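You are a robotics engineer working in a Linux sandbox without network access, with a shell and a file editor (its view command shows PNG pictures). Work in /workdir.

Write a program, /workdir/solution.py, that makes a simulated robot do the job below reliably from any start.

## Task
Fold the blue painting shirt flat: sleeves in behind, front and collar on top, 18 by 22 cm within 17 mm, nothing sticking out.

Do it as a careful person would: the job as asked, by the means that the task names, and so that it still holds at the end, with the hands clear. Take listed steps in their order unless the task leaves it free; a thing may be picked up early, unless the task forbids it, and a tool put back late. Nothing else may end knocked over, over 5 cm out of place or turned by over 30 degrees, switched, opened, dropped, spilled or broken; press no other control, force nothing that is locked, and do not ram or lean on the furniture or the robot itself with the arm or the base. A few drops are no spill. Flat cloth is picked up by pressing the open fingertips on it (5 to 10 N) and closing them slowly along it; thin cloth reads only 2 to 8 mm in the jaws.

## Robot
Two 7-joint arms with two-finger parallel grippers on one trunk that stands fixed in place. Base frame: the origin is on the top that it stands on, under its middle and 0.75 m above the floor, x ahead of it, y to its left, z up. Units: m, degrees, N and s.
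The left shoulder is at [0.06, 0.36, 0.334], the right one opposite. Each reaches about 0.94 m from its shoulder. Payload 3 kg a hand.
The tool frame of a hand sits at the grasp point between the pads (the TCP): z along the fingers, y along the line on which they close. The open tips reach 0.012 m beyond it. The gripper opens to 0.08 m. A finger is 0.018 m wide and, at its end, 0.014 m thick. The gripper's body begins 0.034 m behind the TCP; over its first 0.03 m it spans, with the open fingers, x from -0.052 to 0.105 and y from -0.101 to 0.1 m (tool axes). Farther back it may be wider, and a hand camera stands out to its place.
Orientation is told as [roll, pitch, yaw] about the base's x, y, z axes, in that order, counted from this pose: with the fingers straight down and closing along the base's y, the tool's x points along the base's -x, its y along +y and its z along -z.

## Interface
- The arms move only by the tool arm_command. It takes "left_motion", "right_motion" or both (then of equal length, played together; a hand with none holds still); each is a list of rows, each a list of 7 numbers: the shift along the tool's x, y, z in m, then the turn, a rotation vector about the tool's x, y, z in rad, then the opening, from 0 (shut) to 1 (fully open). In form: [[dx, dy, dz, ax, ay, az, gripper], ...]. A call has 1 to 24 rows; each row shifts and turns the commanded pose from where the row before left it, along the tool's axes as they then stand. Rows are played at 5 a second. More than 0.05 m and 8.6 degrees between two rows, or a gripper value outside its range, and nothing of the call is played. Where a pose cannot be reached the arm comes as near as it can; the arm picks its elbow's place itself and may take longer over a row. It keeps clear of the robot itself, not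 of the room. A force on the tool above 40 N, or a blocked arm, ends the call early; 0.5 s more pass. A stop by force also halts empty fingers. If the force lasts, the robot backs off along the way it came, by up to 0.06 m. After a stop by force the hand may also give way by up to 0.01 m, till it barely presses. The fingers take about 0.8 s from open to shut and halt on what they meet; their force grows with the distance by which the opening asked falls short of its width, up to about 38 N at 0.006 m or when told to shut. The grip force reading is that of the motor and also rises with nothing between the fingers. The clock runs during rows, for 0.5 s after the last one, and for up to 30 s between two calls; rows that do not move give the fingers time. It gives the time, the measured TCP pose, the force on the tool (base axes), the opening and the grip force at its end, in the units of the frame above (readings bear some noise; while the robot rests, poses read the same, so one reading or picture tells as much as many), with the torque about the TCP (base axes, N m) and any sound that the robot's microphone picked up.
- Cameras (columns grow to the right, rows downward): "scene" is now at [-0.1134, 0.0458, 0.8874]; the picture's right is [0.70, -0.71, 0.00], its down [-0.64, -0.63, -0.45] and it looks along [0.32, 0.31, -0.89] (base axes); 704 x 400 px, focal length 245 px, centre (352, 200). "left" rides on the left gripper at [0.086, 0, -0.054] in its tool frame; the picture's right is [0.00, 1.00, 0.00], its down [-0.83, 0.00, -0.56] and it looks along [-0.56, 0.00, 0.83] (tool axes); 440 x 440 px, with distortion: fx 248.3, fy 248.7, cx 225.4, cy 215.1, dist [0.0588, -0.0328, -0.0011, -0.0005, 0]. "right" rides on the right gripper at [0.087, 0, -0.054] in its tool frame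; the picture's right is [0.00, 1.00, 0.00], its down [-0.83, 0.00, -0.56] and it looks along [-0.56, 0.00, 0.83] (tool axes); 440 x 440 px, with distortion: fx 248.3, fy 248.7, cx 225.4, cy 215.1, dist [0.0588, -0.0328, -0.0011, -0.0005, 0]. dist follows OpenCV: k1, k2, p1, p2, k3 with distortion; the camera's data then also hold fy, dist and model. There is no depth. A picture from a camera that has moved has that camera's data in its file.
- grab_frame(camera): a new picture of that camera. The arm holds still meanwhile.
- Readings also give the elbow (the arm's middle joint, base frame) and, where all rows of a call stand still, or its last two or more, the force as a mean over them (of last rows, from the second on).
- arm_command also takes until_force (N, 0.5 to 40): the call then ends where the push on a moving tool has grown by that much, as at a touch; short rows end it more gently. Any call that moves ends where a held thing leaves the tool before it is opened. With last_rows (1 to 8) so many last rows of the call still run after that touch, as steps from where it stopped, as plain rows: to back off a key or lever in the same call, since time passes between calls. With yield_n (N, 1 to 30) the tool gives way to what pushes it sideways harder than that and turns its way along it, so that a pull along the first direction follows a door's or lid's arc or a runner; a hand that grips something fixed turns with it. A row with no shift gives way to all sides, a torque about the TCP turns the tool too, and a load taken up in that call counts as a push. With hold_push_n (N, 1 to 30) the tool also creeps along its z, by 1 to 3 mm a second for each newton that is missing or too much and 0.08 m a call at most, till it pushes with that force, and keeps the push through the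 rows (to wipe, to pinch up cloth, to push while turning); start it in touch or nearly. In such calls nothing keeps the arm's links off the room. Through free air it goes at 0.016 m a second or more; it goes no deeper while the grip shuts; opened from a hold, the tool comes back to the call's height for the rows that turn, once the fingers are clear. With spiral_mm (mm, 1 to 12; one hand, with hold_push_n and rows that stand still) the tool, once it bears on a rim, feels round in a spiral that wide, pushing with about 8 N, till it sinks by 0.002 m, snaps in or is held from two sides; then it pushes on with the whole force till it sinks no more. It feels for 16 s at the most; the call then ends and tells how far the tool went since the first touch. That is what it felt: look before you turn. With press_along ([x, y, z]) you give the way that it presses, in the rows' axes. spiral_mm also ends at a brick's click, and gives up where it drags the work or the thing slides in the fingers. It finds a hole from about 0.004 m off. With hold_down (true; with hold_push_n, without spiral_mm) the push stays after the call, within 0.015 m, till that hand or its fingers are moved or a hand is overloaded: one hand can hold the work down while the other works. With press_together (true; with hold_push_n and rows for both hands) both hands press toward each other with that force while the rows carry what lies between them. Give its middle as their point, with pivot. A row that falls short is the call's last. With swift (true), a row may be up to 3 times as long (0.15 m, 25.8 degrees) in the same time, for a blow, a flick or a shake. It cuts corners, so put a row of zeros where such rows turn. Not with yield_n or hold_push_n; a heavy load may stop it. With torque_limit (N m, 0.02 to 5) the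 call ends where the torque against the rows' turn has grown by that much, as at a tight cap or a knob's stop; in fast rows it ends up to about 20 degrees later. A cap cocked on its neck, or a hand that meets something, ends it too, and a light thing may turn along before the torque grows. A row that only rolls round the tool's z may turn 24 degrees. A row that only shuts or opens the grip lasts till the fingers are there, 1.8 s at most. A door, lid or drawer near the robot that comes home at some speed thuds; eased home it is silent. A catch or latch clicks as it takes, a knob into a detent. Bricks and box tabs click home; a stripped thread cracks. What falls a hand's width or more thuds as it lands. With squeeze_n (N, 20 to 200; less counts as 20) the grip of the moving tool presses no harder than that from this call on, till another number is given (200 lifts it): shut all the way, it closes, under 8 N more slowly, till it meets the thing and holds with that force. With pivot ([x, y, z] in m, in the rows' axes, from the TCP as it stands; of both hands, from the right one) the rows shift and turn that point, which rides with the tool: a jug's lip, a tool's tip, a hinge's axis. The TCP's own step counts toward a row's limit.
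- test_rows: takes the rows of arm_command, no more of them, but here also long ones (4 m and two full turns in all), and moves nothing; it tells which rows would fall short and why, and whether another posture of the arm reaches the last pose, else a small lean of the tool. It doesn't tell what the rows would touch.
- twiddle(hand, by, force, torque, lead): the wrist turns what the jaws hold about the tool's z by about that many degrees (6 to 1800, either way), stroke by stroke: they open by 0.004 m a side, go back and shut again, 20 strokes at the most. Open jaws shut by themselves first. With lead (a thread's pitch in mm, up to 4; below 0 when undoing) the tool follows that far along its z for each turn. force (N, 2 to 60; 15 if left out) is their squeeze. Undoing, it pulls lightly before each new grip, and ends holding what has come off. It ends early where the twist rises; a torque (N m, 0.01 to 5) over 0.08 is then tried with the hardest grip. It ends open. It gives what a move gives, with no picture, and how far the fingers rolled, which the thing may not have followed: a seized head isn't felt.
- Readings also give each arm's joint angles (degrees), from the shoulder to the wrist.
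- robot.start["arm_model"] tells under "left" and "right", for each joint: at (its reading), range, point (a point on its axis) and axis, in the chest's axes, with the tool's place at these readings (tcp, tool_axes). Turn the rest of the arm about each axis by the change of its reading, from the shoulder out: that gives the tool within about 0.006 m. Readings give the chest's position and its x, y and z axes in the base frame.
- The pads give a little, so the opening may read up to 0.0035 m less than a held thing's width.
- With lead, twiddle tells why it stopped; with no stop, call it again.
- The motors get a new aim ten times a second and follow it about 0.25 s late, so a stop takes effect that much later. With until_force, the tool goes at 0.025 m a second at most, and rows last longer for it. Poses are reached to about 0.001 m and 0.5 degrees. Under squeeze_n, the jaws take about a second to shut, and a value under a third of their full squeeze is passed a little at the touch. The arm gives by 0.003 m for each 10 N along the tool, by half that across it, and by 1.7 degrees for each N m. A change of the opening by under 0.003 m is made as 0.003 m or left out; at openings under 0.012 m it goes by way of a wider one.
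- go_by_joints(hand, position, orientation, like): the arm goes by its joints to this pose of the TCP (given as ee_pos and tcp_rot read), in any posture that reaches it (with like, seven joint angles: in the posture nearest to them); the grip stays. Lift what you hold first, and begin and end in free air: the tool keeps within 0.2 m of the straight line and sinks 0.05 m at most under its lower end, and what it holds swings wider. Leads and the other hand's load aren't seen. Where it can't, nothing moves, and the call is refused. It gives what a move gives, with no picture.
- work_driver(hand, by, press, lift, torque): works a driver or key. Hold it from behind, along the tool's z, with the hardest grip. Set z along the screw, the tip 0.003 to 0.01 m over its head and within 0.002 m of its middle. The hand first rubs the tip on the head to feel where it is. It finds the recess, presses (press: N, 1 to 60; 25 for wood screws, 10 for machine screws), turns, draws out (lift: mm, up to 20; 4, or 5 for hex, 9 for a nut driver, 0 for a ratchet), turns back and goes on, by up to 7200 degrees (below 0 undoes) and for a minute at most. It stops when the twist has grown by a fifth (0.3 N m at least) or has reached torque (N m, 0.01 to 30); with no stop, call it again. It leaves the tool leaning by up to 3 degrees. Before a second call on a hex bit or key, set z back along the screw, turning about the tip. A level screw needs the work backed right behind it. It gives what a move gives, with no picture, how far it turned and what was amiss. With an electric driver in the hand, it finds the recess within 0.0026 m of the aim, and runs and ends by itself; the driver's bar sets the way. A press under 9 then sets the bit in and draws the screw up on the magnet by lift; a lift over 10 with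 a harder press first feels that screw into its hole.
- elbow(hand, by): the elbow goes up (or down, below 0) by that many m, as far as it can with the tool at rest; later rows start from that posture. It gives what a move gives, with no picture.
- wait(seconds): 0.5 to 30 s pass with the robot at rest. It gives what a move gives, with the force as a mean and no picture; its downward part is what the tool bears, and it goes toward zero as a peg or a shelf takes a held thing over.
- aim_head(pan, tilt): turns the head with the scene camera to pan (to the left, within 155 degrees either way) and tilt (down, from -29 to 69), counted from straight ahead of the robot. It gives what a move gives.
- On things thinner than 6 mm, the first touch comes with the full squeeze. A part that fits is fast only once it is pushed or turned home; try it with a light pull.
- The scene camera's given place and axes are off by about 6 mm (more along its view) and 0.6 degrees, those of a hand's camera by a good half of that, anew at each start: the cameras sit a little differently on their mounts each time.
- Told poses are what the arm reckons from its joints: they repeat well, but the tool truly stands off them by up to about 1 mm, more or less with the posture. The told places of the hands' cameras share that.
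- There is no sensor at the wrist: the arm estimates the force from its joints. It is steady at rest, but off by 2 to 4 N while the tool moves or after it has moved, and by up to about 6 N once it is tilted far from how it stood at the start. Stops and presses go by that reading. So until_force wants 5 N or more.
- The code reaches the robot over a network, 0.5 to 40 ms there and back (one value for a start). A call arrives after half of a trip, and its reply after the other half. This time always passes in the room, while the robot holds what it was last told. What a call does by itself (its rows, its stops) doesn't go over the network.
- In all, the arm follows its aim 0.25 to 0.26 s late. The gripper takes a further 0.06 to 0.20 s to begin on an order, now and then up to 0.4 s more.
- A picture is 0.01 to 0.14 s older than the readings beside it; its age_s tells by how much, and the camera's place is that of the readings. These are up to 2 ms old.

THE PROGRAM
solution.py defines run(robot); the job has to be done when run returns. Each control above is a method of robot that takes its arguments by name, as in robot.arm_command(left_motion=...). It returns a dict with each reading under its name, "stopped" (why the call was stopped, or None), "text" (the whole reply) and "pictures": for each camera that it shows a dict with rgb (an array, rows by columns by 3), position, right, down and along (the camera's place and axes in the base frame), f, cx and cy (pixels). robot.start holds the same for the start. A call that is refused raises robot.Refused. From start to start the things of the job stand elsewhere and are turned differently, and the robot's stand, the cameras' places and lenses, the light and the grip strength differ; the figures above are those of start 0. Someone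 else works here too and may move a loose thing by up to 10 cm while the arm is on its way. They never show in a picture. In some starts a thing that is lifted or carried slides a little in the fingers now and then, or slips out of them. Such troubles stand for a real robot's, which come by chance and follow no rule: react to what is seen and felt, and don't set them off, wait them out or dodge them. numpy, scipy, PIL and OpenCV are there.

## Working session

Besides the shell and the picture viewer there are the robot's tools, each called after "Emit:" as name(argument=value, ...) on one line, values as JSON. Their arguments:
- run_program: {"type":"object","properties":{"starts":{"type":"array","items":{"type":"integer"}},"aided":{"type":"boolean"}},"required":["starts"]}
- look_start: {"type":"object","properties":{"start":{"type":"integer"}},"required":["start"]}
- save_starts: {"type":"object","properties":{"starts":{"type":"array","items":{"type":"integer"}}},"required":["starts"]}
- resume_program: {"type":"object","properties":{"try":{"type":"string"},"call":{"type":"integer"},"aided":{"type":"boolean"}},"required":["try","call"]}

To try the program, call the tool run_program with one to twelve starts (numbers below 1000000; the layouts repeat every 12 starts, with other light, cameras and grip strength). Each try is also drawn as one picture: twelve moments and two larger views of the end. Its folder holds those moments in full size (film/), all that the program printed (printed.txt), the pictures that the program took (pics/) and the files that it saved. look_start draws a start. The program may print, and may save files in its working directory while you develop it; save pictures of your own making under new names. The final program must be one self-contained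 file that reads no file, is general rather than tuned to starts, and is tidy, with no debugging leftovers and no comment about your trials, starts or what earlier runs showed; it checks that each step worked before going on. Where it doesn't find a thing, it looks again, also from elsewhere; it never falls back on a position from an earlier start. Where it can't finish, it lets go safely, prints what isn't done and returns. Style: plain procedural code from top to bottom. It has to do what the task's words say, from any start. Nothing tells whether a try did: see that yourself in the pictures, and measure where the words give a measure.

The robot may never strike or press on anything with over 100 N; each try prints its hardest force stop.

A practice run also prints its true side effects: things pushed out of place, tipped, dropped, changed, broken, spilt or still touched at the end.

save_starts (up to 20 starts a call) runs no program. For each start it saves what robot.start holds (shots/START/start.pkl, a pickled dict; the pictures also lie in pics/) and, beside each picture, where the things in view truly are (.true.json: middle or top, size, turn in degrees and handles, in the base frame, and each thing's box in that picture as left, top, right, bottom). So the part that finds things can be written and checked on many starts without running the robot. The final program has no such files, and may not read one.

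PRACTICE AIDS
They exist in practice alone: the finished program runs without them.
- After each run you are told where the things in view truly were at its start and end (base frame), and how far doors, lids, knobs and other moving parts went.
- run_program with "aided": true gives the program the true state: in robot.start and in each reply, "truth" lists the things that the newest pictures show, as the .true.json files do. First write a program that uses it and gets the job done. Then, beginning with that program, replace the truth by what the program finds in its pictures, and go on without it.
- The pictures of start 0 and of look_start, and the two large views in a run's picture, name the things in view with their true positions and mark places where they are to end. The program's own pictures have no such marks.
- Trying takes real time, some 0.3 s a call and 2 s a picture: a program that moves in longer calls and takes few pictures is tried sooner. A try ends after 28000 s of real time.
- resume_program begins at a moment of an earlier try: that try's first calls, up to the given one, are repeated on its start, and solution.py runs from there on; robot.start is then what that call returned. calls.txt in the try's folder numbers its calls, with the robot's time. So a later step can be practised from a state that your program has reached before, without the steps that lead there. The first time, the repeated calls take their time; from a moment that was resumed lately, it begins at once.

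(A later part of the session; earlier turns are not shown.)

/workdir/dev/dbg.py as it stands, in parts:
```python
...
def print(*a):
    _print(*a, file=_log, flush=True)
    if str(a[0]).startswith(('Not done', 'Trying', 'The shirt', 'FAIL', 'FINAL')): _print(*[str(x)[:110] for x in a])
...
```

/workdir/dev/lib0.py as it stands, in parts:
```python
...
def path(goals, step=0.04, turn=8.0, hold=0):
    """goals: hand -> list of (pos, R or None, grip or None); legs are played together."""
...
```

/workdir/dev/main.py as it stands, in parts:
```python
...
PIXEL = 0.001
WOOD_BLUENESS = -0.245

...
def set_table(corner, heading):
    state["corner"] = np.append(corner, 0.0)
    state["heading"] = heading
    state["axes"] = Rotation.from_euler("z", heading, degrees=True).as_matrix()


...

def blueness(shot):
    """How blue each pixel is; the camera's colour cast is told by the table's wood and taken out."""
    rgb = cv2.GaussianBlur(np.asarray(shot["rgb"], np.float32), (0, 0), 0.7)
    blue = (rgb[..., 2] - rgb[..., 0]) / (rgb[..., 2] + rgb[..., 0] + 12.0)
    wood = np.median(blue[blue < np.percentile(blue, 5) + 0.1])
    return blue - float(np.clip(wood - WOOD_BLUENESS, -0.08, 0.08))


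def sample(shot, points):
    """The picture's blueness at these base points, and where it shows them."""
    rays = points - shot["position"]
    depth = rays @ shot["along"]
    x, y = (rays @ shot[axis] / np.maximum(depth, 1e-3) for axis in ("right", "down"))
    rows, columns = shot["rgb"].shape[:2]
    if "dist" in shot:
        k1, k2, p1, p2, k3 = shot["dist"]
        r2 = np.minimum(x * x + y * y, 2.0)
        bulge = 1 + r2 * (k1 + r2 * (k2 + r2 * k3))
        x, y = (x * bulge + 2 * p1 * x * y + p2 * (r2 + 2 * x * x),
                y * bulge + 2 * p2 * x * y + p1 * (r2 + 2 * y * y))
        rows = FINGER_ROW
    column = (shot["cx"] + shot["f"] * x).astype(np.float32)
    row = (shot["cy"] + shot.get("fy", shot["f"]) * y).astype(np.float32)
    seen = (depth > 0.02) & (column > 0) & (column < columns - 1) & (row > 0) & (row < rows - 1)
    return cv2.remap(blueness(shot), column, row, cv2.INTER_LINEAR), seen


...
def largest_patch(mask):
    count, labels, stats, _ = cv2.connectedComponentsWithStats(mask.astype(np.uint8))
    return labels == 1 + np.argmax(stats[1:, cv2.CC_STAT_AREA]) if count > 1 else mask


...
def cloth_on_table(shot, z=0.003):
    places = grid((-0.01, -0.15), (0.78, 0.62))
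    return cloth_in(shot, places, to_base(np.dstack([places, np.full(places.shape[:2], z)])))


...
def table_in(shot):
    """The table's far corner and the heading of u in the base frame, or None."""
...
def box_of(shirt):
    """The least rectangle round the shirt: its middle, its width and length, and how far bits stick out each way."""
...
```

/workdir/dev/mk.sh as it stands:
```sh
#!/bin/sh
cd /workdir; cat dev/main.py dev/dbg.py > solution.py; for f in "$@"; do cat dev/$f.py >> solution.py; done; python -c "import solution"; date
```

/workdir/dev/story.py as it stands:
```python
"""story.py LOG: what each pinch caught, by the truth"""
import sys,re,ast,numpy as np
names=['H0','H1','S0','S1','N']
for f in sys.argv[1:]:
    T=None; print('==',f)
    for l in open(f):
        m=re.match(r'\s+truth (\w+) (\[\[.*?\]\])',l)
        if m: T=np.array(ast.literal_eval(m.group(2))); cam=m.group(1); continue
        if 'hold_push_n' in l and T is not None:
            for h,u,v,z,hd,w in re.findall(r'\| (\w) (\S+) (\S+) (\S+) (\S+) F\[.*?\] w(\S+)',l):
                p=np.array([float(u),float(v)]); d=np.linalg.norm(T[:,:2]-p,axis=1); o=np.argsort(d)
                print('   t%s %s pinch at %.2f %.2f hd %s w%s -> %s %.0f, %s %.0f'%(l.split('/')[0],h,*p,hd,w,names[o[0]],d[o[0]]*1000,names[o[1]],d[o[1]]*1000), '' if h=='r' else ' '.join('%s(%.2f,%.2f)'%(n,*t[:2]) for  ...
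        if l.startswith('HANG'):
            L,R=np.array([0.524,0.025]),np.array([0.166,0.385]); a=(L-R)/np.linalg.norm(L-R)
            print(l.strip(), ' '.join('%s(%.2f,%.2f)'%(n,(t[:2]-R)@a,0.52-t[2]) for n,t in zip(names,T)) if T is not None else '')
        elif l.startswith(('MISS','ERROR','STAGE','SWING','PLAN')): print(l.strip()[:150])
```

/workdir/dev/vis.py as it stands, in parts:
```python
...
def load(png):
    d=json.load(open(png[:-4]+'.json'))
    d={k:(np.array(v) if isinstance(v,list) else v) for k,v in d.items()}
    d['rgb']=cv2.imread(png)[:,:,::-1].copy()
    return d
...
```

```bash
cd /workdir; ls shots | wc -l; ls shots/1000 shots/1000/pics; cat > dev/cast.py <<'E'
import sys,glob,os; sys.path.insert(0,'/workdir/dev')
from vis import *
num=lambda p:int(os.path.basename(p).split('_')[0])
def lr(rgb):
    rgb=cv2.GaussianBlur(rgb.astype(np.float32),(0,0),0.7)
    return (rgb[...,2]-rgb[...,0])/(rgb[...,2]+rgb[...,0]+12)
for d in sorted(glob.glob('runs/03[78]*')):
    s=d[5:]
    for cam in ('scene','left','right'):
        w=[]
        for f in sorted(glob.glob(d+'/pics/*_%s.png'%cam),key=num)[:14]:
            b=lr(cv2.imread(f)[:,:,::-1]); w.append(np.median(b[b<np.percentile(b,5)+0.1]))
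        s+=' | %s first %.2f  %.2f..%.2f'%(cam[0],w[0],min(w[1:] or w),max(w[1:] or w))
    print(s)
E
python dev/cast.py
```

```text
80
shots/1000:
pics
start.pkl

shots/1000/pics:
000_left.json
000_left.png
000_left.true.json
000_right.json
000_right.png
000_right.true.json
000_scene.json
000_scene.png
000_scene.true.json
037_start65 | s first -0.23  -0.23..-0.23 | l first -0.05  -0.25..-0.22 | r first -0.24  -0.24..-0.23
037_start66 | s first -0.23  -0.23..-0.22 | l first -0.03  -0.23..-0.20 | r first -0.25  -0.25..-0.23
037_start67 | s first -0.25  -0.26..-0.25 | l first -0.06  -0.25..-0.24 | r first -0.24  -0.23..-0.22
037_start68 | s first -0.28  -0.27..-0.27 | l first -0.25  -0.26..-0.24 | r first -0.28  -0.27..-0.27
037_start69 | s first -0.24  -0.24..-0.23 | l first -0.21  -0.25..-0.23 | r first -0.26  -0.27..-0.27
037_start70 | s first -0.22  -0.22..-0.21 | l first -0.23  -0.24..-0.23 | r first -0.25  -0.25..-0.24
037_start71 | s first -0.24  -0.23..-0.23 | l first -0.24  -0.25..-0.23 | r first -0.25  -0.24..-0.23
037_start72 | s first -0.21  -0.21..-0.20 | l first -0.07  -0.26..-0.24 | r first -0.20  -0.20..-0.20
037_start73 | s first -0.22  -0.22..-0.21 | l first -0.15  -0.19..-0.18 | r first -0.25  -0.25..-0.23
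037_start74 | s first -0.25  -0.26..-0.25 | l first -0.07  -0.26..-0.24 | r first -0.24  -0.24..-0.23
037_start75 | s first -0.22  -0.22..-0.22 | l first -0.05  -0.25..-0.24 | r first -0.20  -0.21..-0.20
037_start76 | s first -0.29  -0.28..-0.28 | l first -0.08  -0.27..-0.25 | r first -0.24  -0.24..-0.22
038_start77 | s first -0.22  -0.22..-0.21 | l first 0.01  -0.19..-0.16 | r first -0.21  -0.21..-0.19
038_start78 | s first -0.24  -0.24..-0.23 | l first -0.01  -0.21..-0.18 | r first -0.25  -0.27..-0.24
038_start79 | s first -0.22  -0.22..-0.22 | l first -0.07  -0.27..-0.26 | r first -0.27  -0.29..-0.26
038_start80 | s first -0.43  -0.43..-0.42 | l first -0.10  -0.10..-0.10 | r first -0.31  -0.31..-0.31
038_start81 | s first -0.20  -0.20..-0.19 | l first -0.01  -0.22..-0.19 | r first -0.22  -0.22..-0.20
038_start82 | s first -0.28  -0.27..-0.26 | l first -0.10  -0.29..-0.26 | r first -0.27  -0.28..-0.25
038_start83 | s first -0.25  -0.25..-0.24 | l first -0.06  -0.25..-0.24 | r first -0.28  -0.28..-0.25
038_start84 | s first -0.22  -0.23..-0.22 | l first -0.03  -0.23..-0.20 | r first -0.25  -0.24..-0.23
038_start85 | s first -0.28  -0.28..-0.27 | l first -0.09  -0.29..-0.27 | r first -0.30  -0.30..-0.28
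038_start86 | s first -0.21  -0.21..-0.20 | l first -0.04  -0.24..-0.21 | r first -0.24  -0.23..-0.21
038_start87 | s first -0.26  -0.26..-0.25 | l first -0.06  -0.26..-0.25 | r first -0.28  -0.29..-0.26
038_start88 | s first -0.32  -0.32..-0.31 | l first -0.09  -0.30..-0.27 | r first -0.29  -0.29..-0.27
```

```bash
cd /workdir; python - <<'E'
s=open('dev/main.py').read()
old=s[s.index('def blueness'):s.index('def sample')]
new='''def blueness(shot):
    """How blue each pixel is; the camera's colour cast is told by the table's wood and taken out."""
    rgb = cv2.GaussianBlur(np.asarray(shot["rgb"], np.float32), (0, 0), 0.7) + 6.0
    blue = np.log(rgb[..., 2] / rgb[..., 0]) / 2
    wood = np.median(blue[blue < np.percentile(blue, 5) + 0.1])
    return np.tanh(blue - float(wood) + WOOD_BLUENESS)


'''
s=s.replace(old,new).replace("WOOD_BLUENESS = -0.245","WOOD_BLUENESS = -0.25")
open('dev/main.py','w').write(s)
E
cat > dev/cast2.py <<'E'
import sys,glob,os,json; sys.path.insert(0,'/workdir/dev')
from vis import *
import main as M
R=[];names=[]
for d in sorted(glob.glob('shots/*'))+['runs/038_start80']:
    f=d+'/pics/000_scene.png'; s=load(f); b=M.blueness(s)
    rgb=cv2.GaussianBlur(s['rgb'].astype(np.float32),(0,0),0.7)+6; raw=np.log(rgb[...,2]/rgb[...,0])/2
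    wood=np.median(raw[raw<np.percentile(raw,5)+0.1])
    sh=b[b>0.06]; sh=b[M.largest_patch(b>0.08)]
    oth=b[(b>-0.15)&(b<0.1)]
    R.append([wood,*np.percentile(sh,[25,50]),len(sh),*np.percentile(oth,[5,50,95]),(b<-0.15).mean(),rgb.mean()]); names.append(d)
R=np.array(R); np.set_printoptions(suppress=True,linewidth=150)
print(np.round(np.percentile(R,[0,2,10,50,90,98,100],axis=0),3))
for k in (0,1,5,8):
    o=np.argsort(R[:,k]); print(k,[(names[i][-4:],round(R[i,k],3)) for i in [*o[:4],*o[-4:]]])
E
python dev/cast2.py
```

```text
[[   -0.459     0.083     0.086  1610.       -0.084    -0.041    -0.012     0.148   113.082]
 [   -0.357     0.084     0.088  1618.       -0.08     -0.041    -0.009     0.153   133.165]
 [   -0.294     0.085     0.089  1747.       -0.075    -0.035    -0.003     0.166   142.043]
 [   -0.261     0.283     0.312  2533.       -0.068    -0.029     0.007     0.215   153.467]
 [   -0.226     0.291     0.318  3261.       -0.062    -0.025     0.027     0.265   171.021]
 [   -0.206     0.296     0.323  6844.       -0.06     -0.023     0.046     0.284   183.457]
 [   -0.201     0.3       0.326 12663.       -0.058    -0.021     0.08      0.293   191.965]]
0 [('rt80', np.float64(-0.459)), ('1058', np.float64(-0.407)), ('1017', np.float64(-0.323)), ('1049', np.float64(-0.317)), ('1041', np.float64(-0.21)), ('1047', np.float64(-0.208)), ('1048', np.float64(-0.203)), ('1016', np.float64(-0.201))]
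1 [('1001', np.float64(0.083)), ('ts/1', np.float64(0.084)), ('1034', np.float64(0.084)), ('1037', np.float64(0.084)), ('1019', np.float64(0.295)), ('ts/8', np.float64(0.296)), ('ts/5', np.float64(0.296)), ('1026', np.float64(0.3))]
5 [('1018', np.float64(-0.041)), ('1051', np.float64(-0.041)), ('1033', np.float64(-0.04)), ('ts/0', np.float64(-0.038)), ('1017', np.float64(-0.023)), ('ts/8', np.float64(-0.023)), ('s/12', np.float64(-0.022)), ('1055', np.float64(-0.021))]
8 [('1040', np.float64(113.082)), ('ts/8', np.float64(133.02)), ('1059', np.float64(133.262)), ('1026', np.float64(137.221)), ('1018', np.float64(180.671)), ('1033', np.float64(181.418)), ('ts/0', np.float64(186.515)), ('1024', np.float64(191.965))]
```

```bash
cd /workdir; python - <<'E'
import sys,glob,os,re; sys.path.insert(0,'dev')
from vis import *
import main as M, main_037 as O
num=lambda p:int(os.path.basename(p).split('_')[0])
for d in sorted(glob.glob('runs/03[678]*')):
    P=sorted(glob.glob(d+'/pics/*.png'),key=num)
    sc=[p for p in P if 'scene' in p][1]; lf=[p for p in P if 'left' in p]
    a,b=M.table_in(load(sc)),O.table_in(load(sc))
    s=d[5:]+' scene '+(str(np.round([*(a[0]-b[0]),a[1]-b[1]],4)) if a and b else str((a,b)))
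    if len(lf)>2:
        a,b=M.table_in(load(lf[1])),O.table_in(load(lf[1])); s+=' left '+(str(np.round([*(a[0]-b[0]),a[1]-b[1]],4)) if a and b else str((a,b)))
        M.set_table(*a);O.set_table(*a)
        x,y=M.cloth_on_table(load(lf[-1]),0.012),O.cloth_on_table(load(lf[-1]),0.012)
        s+=' box '+str(np.round(M.box_of(x)[1]-O.box_of(y)[1],4))
    print(s)
E
python dev/story.py runs/038_start83/log.txt | cut -c1-150 | sed -n '14,60p' | uniq -c | head -60; grep -n "fell short" runs/038_start83/log.txt | head -2
```

```text
036_start33 scene [-0.0002  0.0002  0.0474] left [-0.0001  0.0001 -0.0013] box [0. 0.]
036_start43 scene [-0.0002  0.0001  0.0556] left [-0.0003 -0.     -0.0428] box [0.0001 0.0001]
036_start48 scene [0.     0.     0.0094] left [-3.00e-04  1.00e-04 -1.15e-01] box [-0.001  0.   ]
036_start49 scene [ 0.0002 -0.0002 -0.0098] left [ 0.      0.     -0.0189] box [0. 0.]
036_start50 scene [ 0.     0.    -0.005] left [0. 0. 0.] box [0. 0.]
036_start51 scene [-0.0001  0.      0.005 ] left [0. 0. 0.] box [0.     0.0001]
036_start53 scene [0. 0. 0.] left [-0.0001  0.0001  0.    ] box [0. 0.]
036_start54 scene [-0.  0.  0.] left [ 0.     -0.      0.0218] box [0. 0.]
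036_start55 scene [ 0.0001 -0.0001  0.    ] left [-1.000e-04 -0.000e+00 -1.214e-01] box [ 0.     -0.0001]
036_start56 scene [0. 0. 0.] left [0. 0. 0.] box [0. 0.]
036_start58 scene [-0.0002  0.0003  0.0033] left [ 0.0001 -0.0001  0.    ] box [0. 0.]
036_start64 scene [ 0.0003 -0.0002  0.0019] left [0.0002 0.0002 0.0529] box [-0. -0.]
037_start65 scene [-0.0001  0.     -0.0046] left [-0.0001 -0.0001 -0.0003] box [0. 0.]
037_start66 scene [ 0.0001  0.0001 -0.0073] left [-0.     -0.     -0.0068] box [ 0. -0.]
037_start67 scene [-0.0001  0.0001  0.    ] left [ 0.      0.     -0.0008] box [0. 0.]
037_start68 scene [-0.0003 -0.0001 -0.0658] left [0.     0.     0.0126] box [0.     0.0006]
037_start69 scene [-0.     -0.     -0.0029] left [0. 0. 0.] box [0. 0.]
037_start70 scene [ 0.0002 -0.0002  0.    ] left [ 0. -0.  0.] box [0. 0.]
037_start71 scene [ 0. -0.  0.] left [0. 0. 0.] box [0. 0.]
037_start72 scene [ 0.0001 -0.0001  0.0262] left [-0.0004  0.0004  0.    ] box [0. 0.]
037_start73 scene [-0.0001 -0.0001 -0.0622] left [0.     0.0001 0.0206] box [-0.0001  0.    ]
037_start74 scene [ 0.0001 -0.      0.0246] left [0.     0.0002 0.0598] box [0. 0.]
037_start75 scene [0. 0. 0.] left [ 0. -0.  0.] box [0. 0.]
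037_start76 scene [-0.0002  0.0001  0.0046] left [-0.      0.      0.0117] box [0. 0.]
038_start77 scene [ 0.      0.0001 -0.0015] left [ 0. -0.  0.] box [-0.0001  0.    ]
038_start78 scene [-0.     -0.     -0.0019] left [ 0.     -0.     -0.0012] box [-0. -0.]
038_start79 scene [ 0.0002 -0.0002  0.    ] left [ 0.0002 -0.0002  0.    ] box [ 0.0001 -0.    ]
038_start80 scene ((array([ 0.7388369 , -0.09796202]), 134.99462457378695), None)
038_start81 scene [-0.0001 -0.0001 -0.0693] left [-0.      0.0001 -0.008 ] box [-0. -0.]
038_start82 scene [-0.0001  0.0002  0.0252] left [-0.0001  0.     -0.0041] box [0. 0.]
038_start83 scene [-0.  0.  0.] left [0.0001 0.0001 0.0323] box [0. 0.]
038_start84 scene [-0.      0.      0.0008] left [-0.0001  0.0001  0.    ] box [-0.     -0.0001]
038_start85 scene [-0.0001  0.0001  0.0595] left [-0.0001  0.0001  0.0009] box [0. 0.]
038_start86 scene [ 0.     -0.     -0.0244] left [0.0002 0.0002 0.0401] box [-0.  0.]
038_start87 scene [ 3.000e-04 -1.000e-04  1.225e-01] left [0. 0. 0.] box [0. 0.]
038_start88 scene [1.000e-04 2.000e-04 1.024e-01] left [ 0.     -0.0002 -0.0271] box [0. 0.]
      1 STAGE 3 -> 3 area 0.0763 {'origin': [0.086, 0.033], 'heading': 0.939, 'width': 0.176, 'length': 0.443}
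      1    t208.0 l pinch at 0.50 0.07 hd -89 w2.1 -> N 61, S1 77 H0(0.10,0.09) H1(0.11,0.13) S0(0.46,0.17) S1(0.42,0.06) N(0.52,0.13)
      1    t208.0 r pinch at 0.49 0.21 hd 91 w2.1 -> S0 51, N 88 
      1 STAGE 4 -> 4 area 0.0299 None
      1 PLAN forced restart
      1    t237.6 l pinch at 0.29 0.19 hd 43 w0.0 -> S0 79, S1 165 H0(0.09,0.10) H1(0.11,0.13) S0(0.21,0.19) S1(0.21,0.05) N(0.11,0.12)
      1 MISS
      1    t257.0 l pinch at 0.28 0.05 hd -49 w2.8 -> S1 75, S0 161 H0(0.09,0.10) H1(0.11,0.13) S0(0.21,0.19) S1(0.21,0.05) N(0.11,0.12)
      1    t285.0 r pinch at 0.31 0.15 hd 151 w3.1 -> S0 14, H1 72 
      1 HANG span 0.371 depth 0.403 area 0.091 mid 0.067 False False H0(0.46,0.25) H1(0.25,0.28) S0(0.06,0.01) S1(0.46,0.19) N(0.25,0.16)
      1    t324.7 l pinch at 0.45 0.15 hd -80 w3.6 -> H0 79, S1 81 H0(0.50,0.20) H1(0.32,0.22) S0(0.14,0.20) S1(0.52,0.18) N(0.30,0.16)
      1    t351.3 r pinch at 0.20 0.09 hd 182 w0.0 -> H1 11, H0 99 
      1 MISS
      1    t366.7 r pinch at 0.20 0.09 hd 170 w0.0 -> H1 9, H0 100 
      1 MISS
      1    t386.0 r pinch at 0.20 0.08 hd 172 w2.4 -> H1 16, H0 98 
      1 ERROR RuntimeError('the shirt slipped out of the fingers') ['advance', 'lay_out_hem', 'hold_up', 'hold_up', 'carry', 'require']
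      1 STAGE 1 -> 0 area 0.0448 None
      1    t415.8 l pinch at 0.32 0.10 hd 127 w3.6 -> S0 10, N 190 H0(0.52,0.15) H1(0.56,0.05) S0(0.32,0.10) S1(0.58,0.07) N(0.51,0.06)
      1    t444.5 r pinch at 0.17 0.25 hd 157 w2.2 -> S1 4, H0 112 
      1 HANG span 0.505 depth 0.343 area 0.109 mid -0.005 True False H0(0.08,0.30) H1(0.37,0.32) S0(0.51,0.01) S1(0.00,0.02) N(0.25,0.09)
      1    t477.1 l pinch at 0.18 0.23 hd 113 w3.9 -> S1 90, H0 102 H0(0.20,0.13) H1(0.47,0.10) S0(0.57,0.19) S1(0.10,0.18) N(0.34,0.22)
      1    t508.1 r pinch at 0.22 0.07 hd 195 w3.8 -> S0 5, H1 152 
      1 HANG span 0.425 depth 0.293 area 0.081 mid 0.060 False True H0(0.51,0.18) H1(0.23,0.29) S0(0.03,0.01) S1(0.47,0.09) N(0.30,0.06)
      1 SWING FAILED right [0.306, 0.068, 0.15, 239.222, 0.0, 0.0, 0.024] Refused('it found no way there; nothing moved') | l 0.468 0.210 0.071 -0 F[-1  0  0]
      1 ERROR RuntimeError('a hand fell short of its aim') ['advance', 'lay_out_hem', 'take_far_end', 'take_tip', 'pinch', 'pinch', 'move', 'require']
270:ERROR RuntimeError('a hand fell short of its aim') ['advance', 'lay_out_hem', 'take_far_end', 'take_tip', 'pinch', 'pinch', 'move', 'require']
271:Trying again: a hand fell short of its aim
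```

```bash
cd /workdir; sed -n 256,278p runs/038_start83/log.txt | cut -c1-330; for s in 77 78 79 82; do python dev/story.py runs/038_start$s/log.txt | sed -n '1p;/forced/,$p' | cut -c1-165 | sed -e 's/ area [0-9.]* mid [-0-9.]*//' -e 's/pinch at //' | cut -c1-150; done
```

```text
      truth scene [[0.514, 0.006, 0.344], [0.327, 0.216, 0.234], [0.195, 0.365, 0.507], [0.493, 0.052, 0.426], [0.357, 0.156, 0.461]] [0.484 0.095] 0.21 0.522
HANG span 0.425 depth 0.293 area 0.081 mid 0.060 False True
520.5/2905 n=13  | l 0.538 0.051 0.343 0 F[ 2 -2  0] w2.2 g32 J[ 28 -34   0 147  -5  86] e0.92 | r 0.112 0.049 0.344 180 F[-2  1  0] w3.8 g7 J[ 30  14   3 101 -22  62] e0.27 
523.5/2923 n=12  | l 0.468 0.210 0.071 -0 F[0 0 0] w2.2 g32 J[ 38   7  15 158   0  25] e0.69 | r 0.141 0.209 0.070 180 F[2 0 0] w3.6 g7 J[ 23  19   1 140 -31  20] e0.24 
525.4/2933 n=4  | r 0.140 0.209 0.140 180 F[ 0 -1 -1] w29.7 g0 J[ 20   8   6 142 -22  28] e0.26 
526.5/2938 n=3  | r 0.220 0.211 0.150 180 F[-1  0 -2] w29.7 g0 J[ 21   4  13 145  -2  31] e0.28 
529.4/2954 swing | r 0.240 0.038 0.227 90 F[ 1 -1  0] w29.7 g0 J[ 42  45  -2  65  -2 104] e0.29 
      truth right [[0.567, 0.16, 0.016], [0.301, 0.063, 0.005], [0.103, 0.215, 0.004], [0.503, 0.177, 0.024], [0.348, 0.159, 0.006]] [0.014 0.473] 0.36 0.068
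SWING FAILED right [0.306, 0.068, 0.15, 239.222, 0.0, 0.0, 0.024] Refused('it found no way there; nothing moved') | l 0.468 0.210 0.071 -0 F[-1  0  0] w2.2 g31 J[ 38   7  15 158   0  25] e0.69 | r 0.240 0.038 0.227 90 F[ 1 -1  0] w29.7 g0 J[ 42  45  -2  65  -2 104] e0.29
533.6/2975 swing | r 0.306 0.128 0.291 239 F[0 2 0] w29.7 g0 J[ 38   0   8 125   0  55] e0.31 
536.4/2988 n=4  | r 0.307 0.068 0.150 239 F[0 0 0] w23.7 g0 J[ 92  33 -50 116  34  47] e0.43 
537.7/2993 n=2  | r 0.306 0.069 0.100 239 F[-1  1  1] w23.7 g0 J[ 97  45 -55 114  51  48] e0.47 
      truth right [[0.567, 0.16, 0.015], [0.301, 0.063, 0.005], [0.103, 0.215, 0.004], [0.503, 0.177, 0.024], [0.348, 0.159, 0.006]] [0.014 0.473] 0.36 0.068
538.4/2998 n=2  | r 0.306 0.068 0.099 239 F[-1  1  0] w23.7 g0 J[ 97  45 -55 114  51  48] e0.47  SHORT ar as the arm can: row 1 (row 1: the arm would meet the other arm; short by 0.041 m and 0.0 degrees)
ERROR RuntimeError('a hand fell short of its aim') ['advance', 'lay_out_hem', 'take_far_end', 'take_tip', 'pinch', 'pinch', 'move', 'require']
Trying again: a hand fell short of its aim
539.8/3004 n=4  | l 0.468 0.210 0.070 0 F[-1  0 -1] w30.2 g0 J[ 38   7  15 158   0  25] e0.69  SHORT r as the arm can: row 3 (row 3: the arm would meet the other arm; short by 0.03 m and 0.0 degrees)
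Trying again: a hand fell short of its aim
540.5/3008 n=3  | l 0.468 0.210 0.070 0 F[-1  0 -1] w30.2 g0 J[ 38   7  15 158   0  25] e0.69 | r 0.306 0.068 0.099 239 F[-1  1  0] w23.7 g0 J[ 97  45 -55 114  51  48] e0.47  SHORT r as the arm can: row 1 (row 1: the arm would meet the other arm; short by 0.01 m and 0.0 degrees)
Trying again: a hand fell short of its aim
541.2/3012 n=3  | l 0.468 0.210 0.070 0 F[-1  0 -1] w30.2 g0 J[ 38   7  15 158   0  25] e0.69 | r 0.306 0.068 0.099 239 F[-1  1  0] w23.7 g0 J[ 97  45 -55 114  51  48] e0.47  SHORT r as the arm can: row 1 (row 1: the arm would meet the other arm; short by 0.01 m and 0.0 degrees)
Trying again: a hand fell short of its aim
541.9/3017 n=3  | l 0.468 0.210 0.070 0 F[-1  0 -1] w30.2 g0 J[ 38   7  15 158   0  25] e0.69 | r 0.306 0.068 0.099 239 F[-1  1  0] w23.7 g0 J[ 97  45 -55 114  51  48] e0.47  SHORT r as the arm can: row 1 (row 1: the arm would meet the other arm; short by 0.01 m and 0.0 degrees)
== runs/038_start77/log.txt
PLAN forced restart
   t195.5 l 0.52 0.07 hd -14 w1.9 -> N 57, S1 96 H0(0.09,0.11) H1(0.10,0.18) S0(0.41,0.17) S1(0.42,0.09) N(0.51,0.12)
   t224.6 r 0.12 0.16 hd 173 w3.6 -> H1 10, H0 125 
HANG span 0.509 depth 0.270 False True H0(0.19,0.25) H1(0.03,0.01) S0(0.28,0.19) S1(0.34,0.06) N(0.50,0.05)
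   t259.0 r 0.24 0.06 hd 236 w4.9 -> H0 12, S0 148 
HANG span 0.475 depth 0.350 False False H0(0.05,0.01) H1(0.12,0.29) S0(0.43,0.31) S1(0.35,0.12) N(0.51,0.06)
   t297.3 l 0.47 0.10 hd -77 w2.0 -> S0 15, N 133 H0(0.11,0.21) H1(0.16,0.14) S0(0.48,0.11) S1(0.41,0.25) N(0.53,0.21)
   t326.5 r 0.16 0.16 hd 141 w3.4 -> H0 1, S1 65 
HANG span 0.500 depth 0.262 False True H0(0.04,0.04) H1(0.24,0.20) S0(0.53,0.02) S1(0.09,0.20) N(0.33,0.18)
   t356.8 r 0.14 0.16 hd 231 w1.5 -> S1 12, H0 84 
HANG span 0.507 depth 0.259 False True H0(0.09,0.16) H1(0.21,0.10) S0(0.53,0.02) S1(0.04,0.03) N(0.28,0.11)
   t400.1 l 0.15 0.13 hd -110 w3.6 -> H0 10, S1 64 H0(0.16,0.13) H1(0.27,0.16) S0(0.57,0.19) S1(0.12,0.19) N(0.35,0.19)
   t430.3 r 0.17 0.28 hd 167 w4.3 -> S0 14, N 195 
HANG span 0.507 depth 0.335 False False H0(0.53,0.00) H1(0.34,0.18) S0(0.02,0.01) S1(0.40,0.32) N(0.16,0.24)
   t464.6 l 0.46 0.08 hd -92 w0.9 -> S1 11, H1 151 H0(0.58,0.22) H1(0.40,0.22) S0(0.11,0.22) S1(0.47,0.08) N(0.23,0.16)
   t490.5 r 0.12 0.21 hd 150 w0.0 -> H1 10, S0 127 
MISS
   t505.9 r 0.13 0.21 hd 144 w1.5 -> H1 11, S0 120 
HANG span 0.508 depth 0.295 False False H0(0.24,0.20) H1(0.03,0.04) S0(0.18,0.32) S1(0.53,0.03) N(0.41,0.23)
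   t539.6 r 0.23 0.02 hd 213 w4.1 -> S0 9, H0 166 
HANG span 0.507 depth 0.386 True True H0(0.43,0.33) H1(0.13,0.33) S0(0.03,0.01) S1(0.53,0.02) N(0.28,0.09)
   t579.6 l 0.47 0.15 hd -1 w4.4 -> H0 16, S1 135 H0(0.48,0.14) H1(0.20,0.15) S0(0.10,0.25) S1(0.57,0.24) N(0.33,0.16)
   t579.6 r 0.21 0.15 hd 180 w4.8 -> H1 11, N 126 
STAGE 1 -> 1 area 0.1462 {'origin': [0.083, 0.074], 'heading': -2.08, 'width': 0.328, 'length': 0.437}
   t624.4 l 0.44 0.04 hd -2 w2.0 -> S1 44, N 193 H0(0.10,0.06) H1(0.11,0.37) S0(0.38,0.41) S1(0.40,0.06) N(0.51,0.22)
   t624.4 r 0.10 0.09 hd -2 w3.6 -> H0 25, H1 285 
STAGE 2 -> 2 area 0.1131 {'origin': [0.085, 0.031], 'heading': 2.268, 'width': 0.247, 'length': 0.437}
   t661.3 l 0.42 0.34 hd -158 w1.0 -> S0 43, N 220 H0(0.09,0.07) H1(0.09,0.25) S0(0.40,0.37) S1(0.42,0.09) N(0.50,0.13)
   t661.3 r 0.09 0.27 hd 2 w0.0 -> H1 12, H0 191 
MISS
ERROR RuntimeError('the near side could not be picked up') ['advance', 'fold_near_side', 'require']
STAGE 3 -> 2 area 0.1142 {'origin': [0.078, 0.036], 'heading': 2.137, 'width': 0.251, 'length': 0.445}
   t694.5 l 0.42 0.34 hd -158 w4.4 -> S0 46, N 208 H0(0.09,0.10) H1(0.09,0.26) S0(0.40,0.38) S1(0.42,0.10) N(0.50,0.14)
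   t694.5 r 0.09 0.26 hd 2 w1.4 -> H1 6, H0 168 
STAGE 3 -> 3 area 0.0788 {'origin': [0.075, 0.041], 'heading': 2.584, 'width': 0.184, 'length': 0.448}
   t735.2 l 0.49 0.08 hd -87 w5.3 -> N 66, S1 73 H0(0.09,0.10) H1(0.09,0.16) S0(0.43,0.18) S1(0.42,0.10) N(0.50,0.15)
   t735.2 r 0.48 0.23 hd 93 w4.8 -> S0 65, N 81 
STAGE 4 -> 4 area 0.0341 None
== runs/038_start78/log.txt
PLAN forced restart
   t206.2 l 0.52 0.07 hd -10 w3.2 -> N 54, S1 87 H0(0.09,0.11) H1(0.10,0.14) S0(0.43,0.17) S1(0.43,0.10) N(0.51,0.13)
   t234.9 r 0.13 0.20 hd 145 w2.9 -> H1 8, H0 98 
HANG span 0.474 depth 0.241 False False H0(0.13,0.30) H1(0.00,0.00) S0(0.27,0.23) S1(0.48,0.22) N(0.46,0.05)
   t270.8 l 0.16 0.23 hd 101 w3.8 -> H1 70, H0 213 H0(0.21,0.02) H1(0.09,0.21) S0(0.36,0.11) S1(0.56,0.06) N(0.53,0.24)
   t301.6 r 0.14 0.14 hd 170 w2.9 -> S1 11, N 190 
HANG span 0.425 depth 0.282 False False H0(0.29,0.25) H1(0.46,0.05) S0(0.43,0.29) S1(0.04,0.02) N(0.17,0.24)
   t343.0 l 0.41 0.06 hd -94 w1.5 -> H0 82, S0 90 H0(0.37,0.13) H1(0.49,0.23) S0(0.50,0.05) S1(0.10,0.22) N(0.25,0.10)
   t372.6 r 0.18 0.20 hd 173 w3.6 -> H0 10, S1 103 
HANG span 0.429 depth 0.244 False False H0(0.03,0.01) H1(0.20,0.26) S0(0.45,0.08) S1(0.17,0.29) N(0.40,0.16)
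   t404.9 r 0.24 0.00 hd 200 w2.9 -> S1 17, H1 52 
HANG span 0.414 depth 0.362 True False H0(0.08,0.33) H1(0.38,0.36) S0(0.45,0.09) S1(0.06,0.02) N(0.30,0.07)
   t441.5 l 0.12 0.23 hd 117 w2.9 -> S1 19, H0 134 H0(0.15,0.10) H1(0.45,0.07) S0(0.49,0.24) S1(0.12,0.21) N(0.35,0.15)
   t472.4 r 0.13 0.16 hd 189 w3.6 -> S0 9, H1 54 
HANG span 0.415 depth 0.328 True False H0(0.42,0.34) H1(0.11,0.35) S0(0.04,0.01) S1(0.45,0.03) N(0.25,0.14)
   t507.4 l 0.10 0.20 hd 129 w4.2 -> S0 11, H1 166 H0(0.49,0.04) H1(0.19,0.06) S0(0.09,0.20) S1(0.50,0.22) N(0.31,0.28)
   t539.6 r 0.13 0.11 hd 196 w3.2 -> S1 15, H0 92 
HANG span 0.507 depth 0.314 True False H0(0.07,0.31) H1(0.37,0.32) S0(0.51,0.02) S1(-0.00,0.03) N(0.25,0.07)
   t577.2 l 0.12 0.21 hd 120 w1.9 -> S1 25, H0 151 H0(0.17,0.07) H1(0.48,0.07) S0(0.57,0.17) S1(0.11,0.19) N(0.35,0.17)
ERROR RuntimeError('a move was stopped: stopped in row 6 (left hand): the held thing left the tool; the commanded pose is now the measured one') ['adv
STAGE 1 -> 0 area 0.0687 {'origin': [0.134, 0.088], 'heading': -7.079, 'width': 0.185, 'length': 0.427}
   t600.0 l 0.56 0.17 hd -1 w3.6 -> S0 8, H1 125 H0(0.17,0.07) H1(0.48,0.07) S0(0.57,0.17) S1(0.11,0.22) N(0.35,0.17)
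   t625.0 r 0.11 0.18 hd 183 w2.5 -> S1 7, H0 65 
HANG span 0.508 depth 0.314 True False H0(0.08,0.30) H1(0.38,0.32) S0(0.50,0.01) S1(0.01,0.01) N(0.25,0.09)
   t665.2 l 0.10 0.20 hd -154 w3.4 -> S1 8, H0 148 H0(0.18,0.07) H1(0.48,0.06) S0(0.58,0.18) S1(0.11,0.20) N(0.35,0.22)
   t691.8 r 0.18 0.20 hd 165 w0.0 -> H1 77, S0 84 
MISS
   t706.7 r 0.18 0.20 hd 170 w0.0 -> H1 69, S0 82 
MISS
   t721.3 r 0.19 0.21 hd 166 w0.0 -> S0 75, H1 83 
MISS
ERROR RuntimeError("the shirt's far end could not be picked up") ['advance', 'lay_out_hem', 'take_far_end']
STAGE 1 -> 0 area 0.0566 None
   t746.4 l 0.18 0.22 hd 115 w2.5 -> S0 85, H1 101 H0(0.25,0.06) H1(0.20,0.12) S0(0.27,0.20) S1(0.52,-0.01) N(0.35,0.13)
   t772.5 r 0.18 0.17 hd 145 w3.2 -> S1 3, N 170 
HANG span 0.415 depth 0.308 False True H0(0.26,0.27) H1(0.44,0.11) S0(0.45,0.24) S1(0.04,0.01) N(0.20,0.21)
   t805.6 l 0.45 0.12 hd -83 w0.0 -> S0 78, H0 119 H0(0.33,0.15) H1(0.50,0.28) S0(0.52,0.14) S1(0.13,0.24) N(0.27,0.14)
MISS
   t828.1 l 0.45 0.13 hd -84 w2.7 -> S0 68, H0 125 H0(0.33,0.16) H1(0.50,0.28) S0(0.52,0.13) S1(0.13,0.24) N(0.27,0.14)
   t857.3 r 0.17 0.22 hd 140 w3.6 -> H0 7, S1 95 
HANG span 0.507 depth 0.229 False False H0(-0.01,0.01) H1(0.22,0.21) S0(0.48,0.04) S1(0.18,0.27) N(0.42,0.17)
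   t892.5 r 0.29 0.01 hd 204 w3.8 -> S1 9, H1 107 
HANG span 0.433 depth 0.349 True False H0(0.08,0.32) H1(0.38,0.34) S0(0.47,0.07) S1(0.04,0.01) N(0.29,0.06)
ERROR RuntimeError('the sleeves were not found') ['advance', 'lay_out_hem']
STAGE 1 -> 0 area 0.0615 None
== runs/038_start79/log.txt
PLAN forced restart
   t250.9 l 0.28 0.05 hd -41 w4.6 -> S1 86, S0 129 H0(0.08,0.12) H1(0.07,0.17) S0(0.23,0.17) S1(0.20,0.09) N(0.12,0.14)
   t279.6 r 0.29 0.15 hd 160 w3.2 -> S0 8, H1 57 
HANG span 0.367 depth 0.326 False True H0(0.54,0.25) H1(0.32,0.28) S0(0.14,0.01) S1(0.52,0.14) N(0.37,0.14)
   t313.1 l 0.56 0.14 hd -68 w2.3 -> H0 5, S1 63 H0(0.56,0.14) H1(0.32,0.14) S0(0.16,0.19) S1(0.53,0.20) N(0.35,0.22)
   t337.9 r 0.14 0.17 hd 182 w3.0 -> S0 33, N 147 
HANG span 0.506 depth 0.242 False False H0(0.57,0.01) H1(0.36,0.20) S0(0.06,0.04) S1(0.42,0.27) N(0.18,0.18)
   t376.4 l 0.34 0.03 hd -106 w1.7 -> H1 93, S1 104 H0(0.58,0.23) H1(0.39,0.12) S0(0.11,0.23) S1(0.45,0.01) N(0.21,0.11)
   t407.1 r 0.14 0.16 hd 176 w4.6 -> H1 25, H0 155 
HANG span 0.500 depth 0.297 False True H0(0.27,0.22) H1(0.09,0.03) S0(0.25,0.23) S1(0.55,0.10) N(0.47,0.14)
   t442.8 r 0.27 0.09 hd 235 w3.5 -> S0 10, H0 112 
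HANG span 0.425 depth 0.434 True True H0(0.46,0.37) H1(0.18,0.33) S0(0.12,0.02) S1(0.54,0.10) N(0.38,0.05)
   t484.6 l 0.42 0.16 hd -7 w3.8 -> H0 40, N 59 H0(0.46,0.17) H1(0.17,0.18) S0(0.14,0.22) S1(0.48,0.24) N(0.36,0.16)
   t484.6 r 0.18 0.19 hd 172 w3.8 -> H1 11, S0 50 
STAGE 1 -> 0 area 0.1199 None
   t518.8 l 0.49 0.17 hd -20 w2.2 -> H0 9, H1 249 H0(0.49,0.17) H1(0.37,0.40) S0(0.13,0.41) S1(0.23,-0.01) N(0.09,0.18)
   t548.3 r 0.10 0.25 hd 155 w2.8 -> S0 13, N 128 
HANG span 0.508 depth 0.308 False False H0(0.58,0.01) H1(0.36,0.22) S0(0.09,0.01) S1(0.44,0.33) N(0.20,0.24)
   t586.1 l 0.48 0.04 hd -78 w3.2 -> S1 2, H1 139 H0(0.60,0.19) H1(0.40,0.16) S0(0.11,0.20) S1(0.48,0.04) N(0.23,0.10)
   t610.9 r 0.13 0.23 hd 167 w1.6 -> H1 6, S0 138 
HANG span 0.508 depth 0.291 False False H0(0.28,0.22) H1(0.07,0.02) S0(0.21,0.33) S1(0.58,0.02) N(0.45,0.24)
   t645.6 r 0.23 0.02 hd 230 w3.7 -> S0 11, H0 171 
HANG span 0.508 depth 0.369 True True H0(0.48,0.33) H1(0.17,0.33) S0(0.08,0.02) S1(0.58,0.02) N(0.33,0.09)
   t684.9 l 0.50 0.13 hd 2 w3.6 -> H0 21, S1 126 H0(0.52,0.12) H1(0.21,0.12) S0(0.12,0.23) S1(0.59,0.22) N(0.35,0.15)
   t684.9 r 0.22 0.12 hd 182 w4.3 -> H1 11, N 137 
STAGE 1 -> 1 area 0.1413 {'origin': [0.094, 0.067], 'heading': 0.468, 'width': 0.325, 'length': 0.43}
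   t722.0 l 0.44 0.05 hd 0 w3.2 -> S1 41, N 182 H0(0.10,0.06) H1(0.08,0.38) S0(0.41,0.37) S1(0.41,0.08) N(0.51,0.22)
   t722.0 r 0.11 0.08 hd 0 w3.1 -> H0 22, H1 298 
STAGE 2 -> 2 area 0.1074 {'origin': [0.082, 0.043], 'heading': 0.0, 'width': 0.242, 'length': 0.435}
   t756.3 l 0.43 0.33 hd -160 w2.9 -> S0 32, N 232 H0(0.09,0.09) H1(0.08,0.27) S0(0.40,0.35) S1(0.42,0.09) N(0.50,0.11)
   t756.3 r 0.10 0.27 hd -0 w2.2 -> H1 19, H0 179 
STAGE 3 -> 3 area 0.0755 {'origin': [0.077, 0.049], 'heading': -0.0, 'width': 0.18, 'length': 0.442}
   t795.4 l 0.50 0.07 hd -90 w3.6 -> N 51, S1 75 H0(0.09,0.10) H1(0.08,0.17) S0(0.41,0.16) S1(0.42,0.09) N(0.50,0.12)
   t795.4 r 0.48 0.21 hd 90 w3.2 -> S0 84, N 88 
STAGE 4 -> 4 area 0.0334 None
== runs/038_start82/log.txt
PLAN forced restart
   t183.9 l 0.08 0.05 hd -152 w3.4 -> H0 41, H1 215 H0(0.10,0.08) H1(0.09,0.26) S0(0.40,0.36) S1(0.43,0.09) N(0.51,0.13)
   t212.6 r 0.13 0.15 hd 180 w2.3 -> S0 16, S1 121 
HANG span 0.506 depth 0.373 False False H0(0.46,0.02) H1(0.32,0.16) S0(-0.02,0.02) S1(0.35,0.30) N(0.13,0.22)
   t254.2 l 0.29 0.15 hd -99 w2.7 -> N 82, H1 134 H0(0.52,0.20) H1(0.42,0.19) S0(0.09,0.24) S1(0.45,0.17) N(0.24,0.21)
   t284.8 r 0.29 0.13 hd 173 w3.8 -> H0 56, S1 140 
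HANG span 0.369 depth 0.328 False True H0(0.06,0.06) H1(0.26,0.07) S0(0.42,0.23) S1(0.27,0.22) N(0.36,0.18)
ERROR RuntimeError('a move was stopped: stopped in row 10 (left hand): the held thing left the tool; the commanded pose is now the measured one') ['ad
STAGE 1 -> 0 area 0.0348 None
   t328.1 l 0.47 0.05 hd -59 w2.7 -> S0 11, N 102 H0(0.39,0.22) H1(0.30,0.26) S0(0.48,0.05) S1(0.32,0.22) N(0.41,0.13)
   t359.9 r 0.12 0.23 hd 155 w2.7 -> H0 10, S1 77 
HANG span 0.507 depth 0.354 False False H0(-0.01,0.03) H1(0.20,0.20) S0(0.51,0.02) S1(0.13,0.33) N(0.37,0.24)
   t397.6 r 0.24 0.10 hd 231 w3.4 -> S1 6, H1 149 
HANG span 0.508 depth 0.360 True False H0(0.09,0.31) H1(0.38,0.31) S0(0.50,0.02) S1(-0.01,0.02) N(0.24,0.10)
   t436.6 l 0.15 0.23 hd 118 w3.4 -> S1 53, H0 101 H0(0.19,0.13) H1(0.47,0.13) S0(0.58,0.19) S1(0.11,0.19) N(0.33,0.23)
   t470.6 r 0.20 0.05 hd 203 w2.7 -> S0 65, N 118 
HANG span 0.411 depth 0.369 False True H0(0.46,0.25) H1(0.19,0.35) S0(0.00,0.10) S1(0.45,0.07) N(0.19,0.05)
   t507.5 r 0.26 0.09 hd 237 w2.7 -> H1 1, N 140 
ERROR RuntimeError('a move was stopped: stopped in row 1 (right hand): the arm was blocked (forearm on something outside); the commanded pose is now t
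STAGE 1 -> 0 area 0.0516 None
   t537.8 l 0.10 0.21 hd -150 w3.0 -> S0 6, N 149 H0(0.53,0.18) H1(0.26,0.09) S0(0.10,0.22) S1(0.50,0.20) N(0.25,0.23)
   t565.6 r 0.12 0.22 hd 168 w3.4 -> H0 14, S1 89 
HANG span 0.509 depth 0.324 False True H0(-0.01,0.02) H1(0.19,0.20) S0(0.50,0.01) S1(0.13,0.32) N(0.37,0.22)
   t597.4 r 0.24 0.06 hd 236 w3.0 -> S1 6, H1 84 
HANG span 0.507 depth 0.355 True False H0(0.10,0.32) H1(0.40,0.33) S0(0.50,0.01) S1(-0.01,0.01) N(0.25,0.09)
   t637.1 l 0.12 0.22 hd 125 w3.4 -> S1 8, H0 161 H0(0.20,0.09) H1(0.52,0.11) S0(0.57,0.18) S1(0.12,0.21) N(0.34,0.20)
   t669.7 r 0.13 0.15 hd 156 w1.9 -> H1 11, S0 119 
ERROR RuntimeError('the shirt slipped out of the fingers') ['advance', 'lay_out_hem', 'hold_up', 'hold_up', 'carry', 'require']
STAGE 1 -> 0 area 0.0444 {'origin': [0.136, 0.105], 'heading': -1.29, 'width': 0.174, 'length': 0.315}
   t701.5 l 0.45 0.21 hd -18 w2.7 -> S1 9, H0 108 H0(0.37,0.14) H1(0.18,0.14) S0(0.26,0.25) S1(0.45,0.22) N(0.31,0.15)
   t733.6 r 0.11 0.10 hd 179 w3.4 -> H1 56, S0 185 
HANG span 0.508 depth 0.306 False False H0(0.24,0.21) H1(0.01,0.08) S0(0.08,0.26) S1(0.51,0.02) N(0.33,0.20)
   t769.7 r 0.18 0.13 hd 242 w3.0 -> S0 15, H1 88 
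HANG span 0.508 depth 0.308 False True H0(0.17,0.02) H1(0.11,0.25) S0(0.00,0.03) S1(0.50,0.02) N(0.24,0.08)
   t807.1 l 0.27 0.06 hd -88 w1.5 -> H1 68, N 163 H0(0.51,0.08) H1(0.20,0.06) S0(0.10,0.17) S1(0.57,0.19) N(0.33,0.21)
   t837.4 r 0.13 0.11 hd 193 w3.0 -> S1 64, N 143 
HANG span 0.507 depth 0.291 False False H0(0.34,0.15) H1(0.46,0.08) S0(0.32,0.28) S1(0.00,0.06) N(0.10,0.16)
   t877.9 l 0.43 0.04 hd -76 w3.4 -> S0 2, H0 180 H0(0.43,0.22) H1(0.53,0.21) S0(0.43,0.04) S1(0.12,0.22) N(0.20,0.13)
   t907.7 r 0.14 0.13 hd 194 w3.4 -> S1 11, H0 89 
HANG span 0.486 depth 0.329 True False H0(0.06,0.27) H1(0.34,0.30) S0(0.50,0.01) S1(0.00,0.07) N(0.26,0.11)
ERROR RuntimeError('the sleeves were not found') ['advance', 'lay_out_hem']
STAGE 1 -> 0 area 0.0521 None
```

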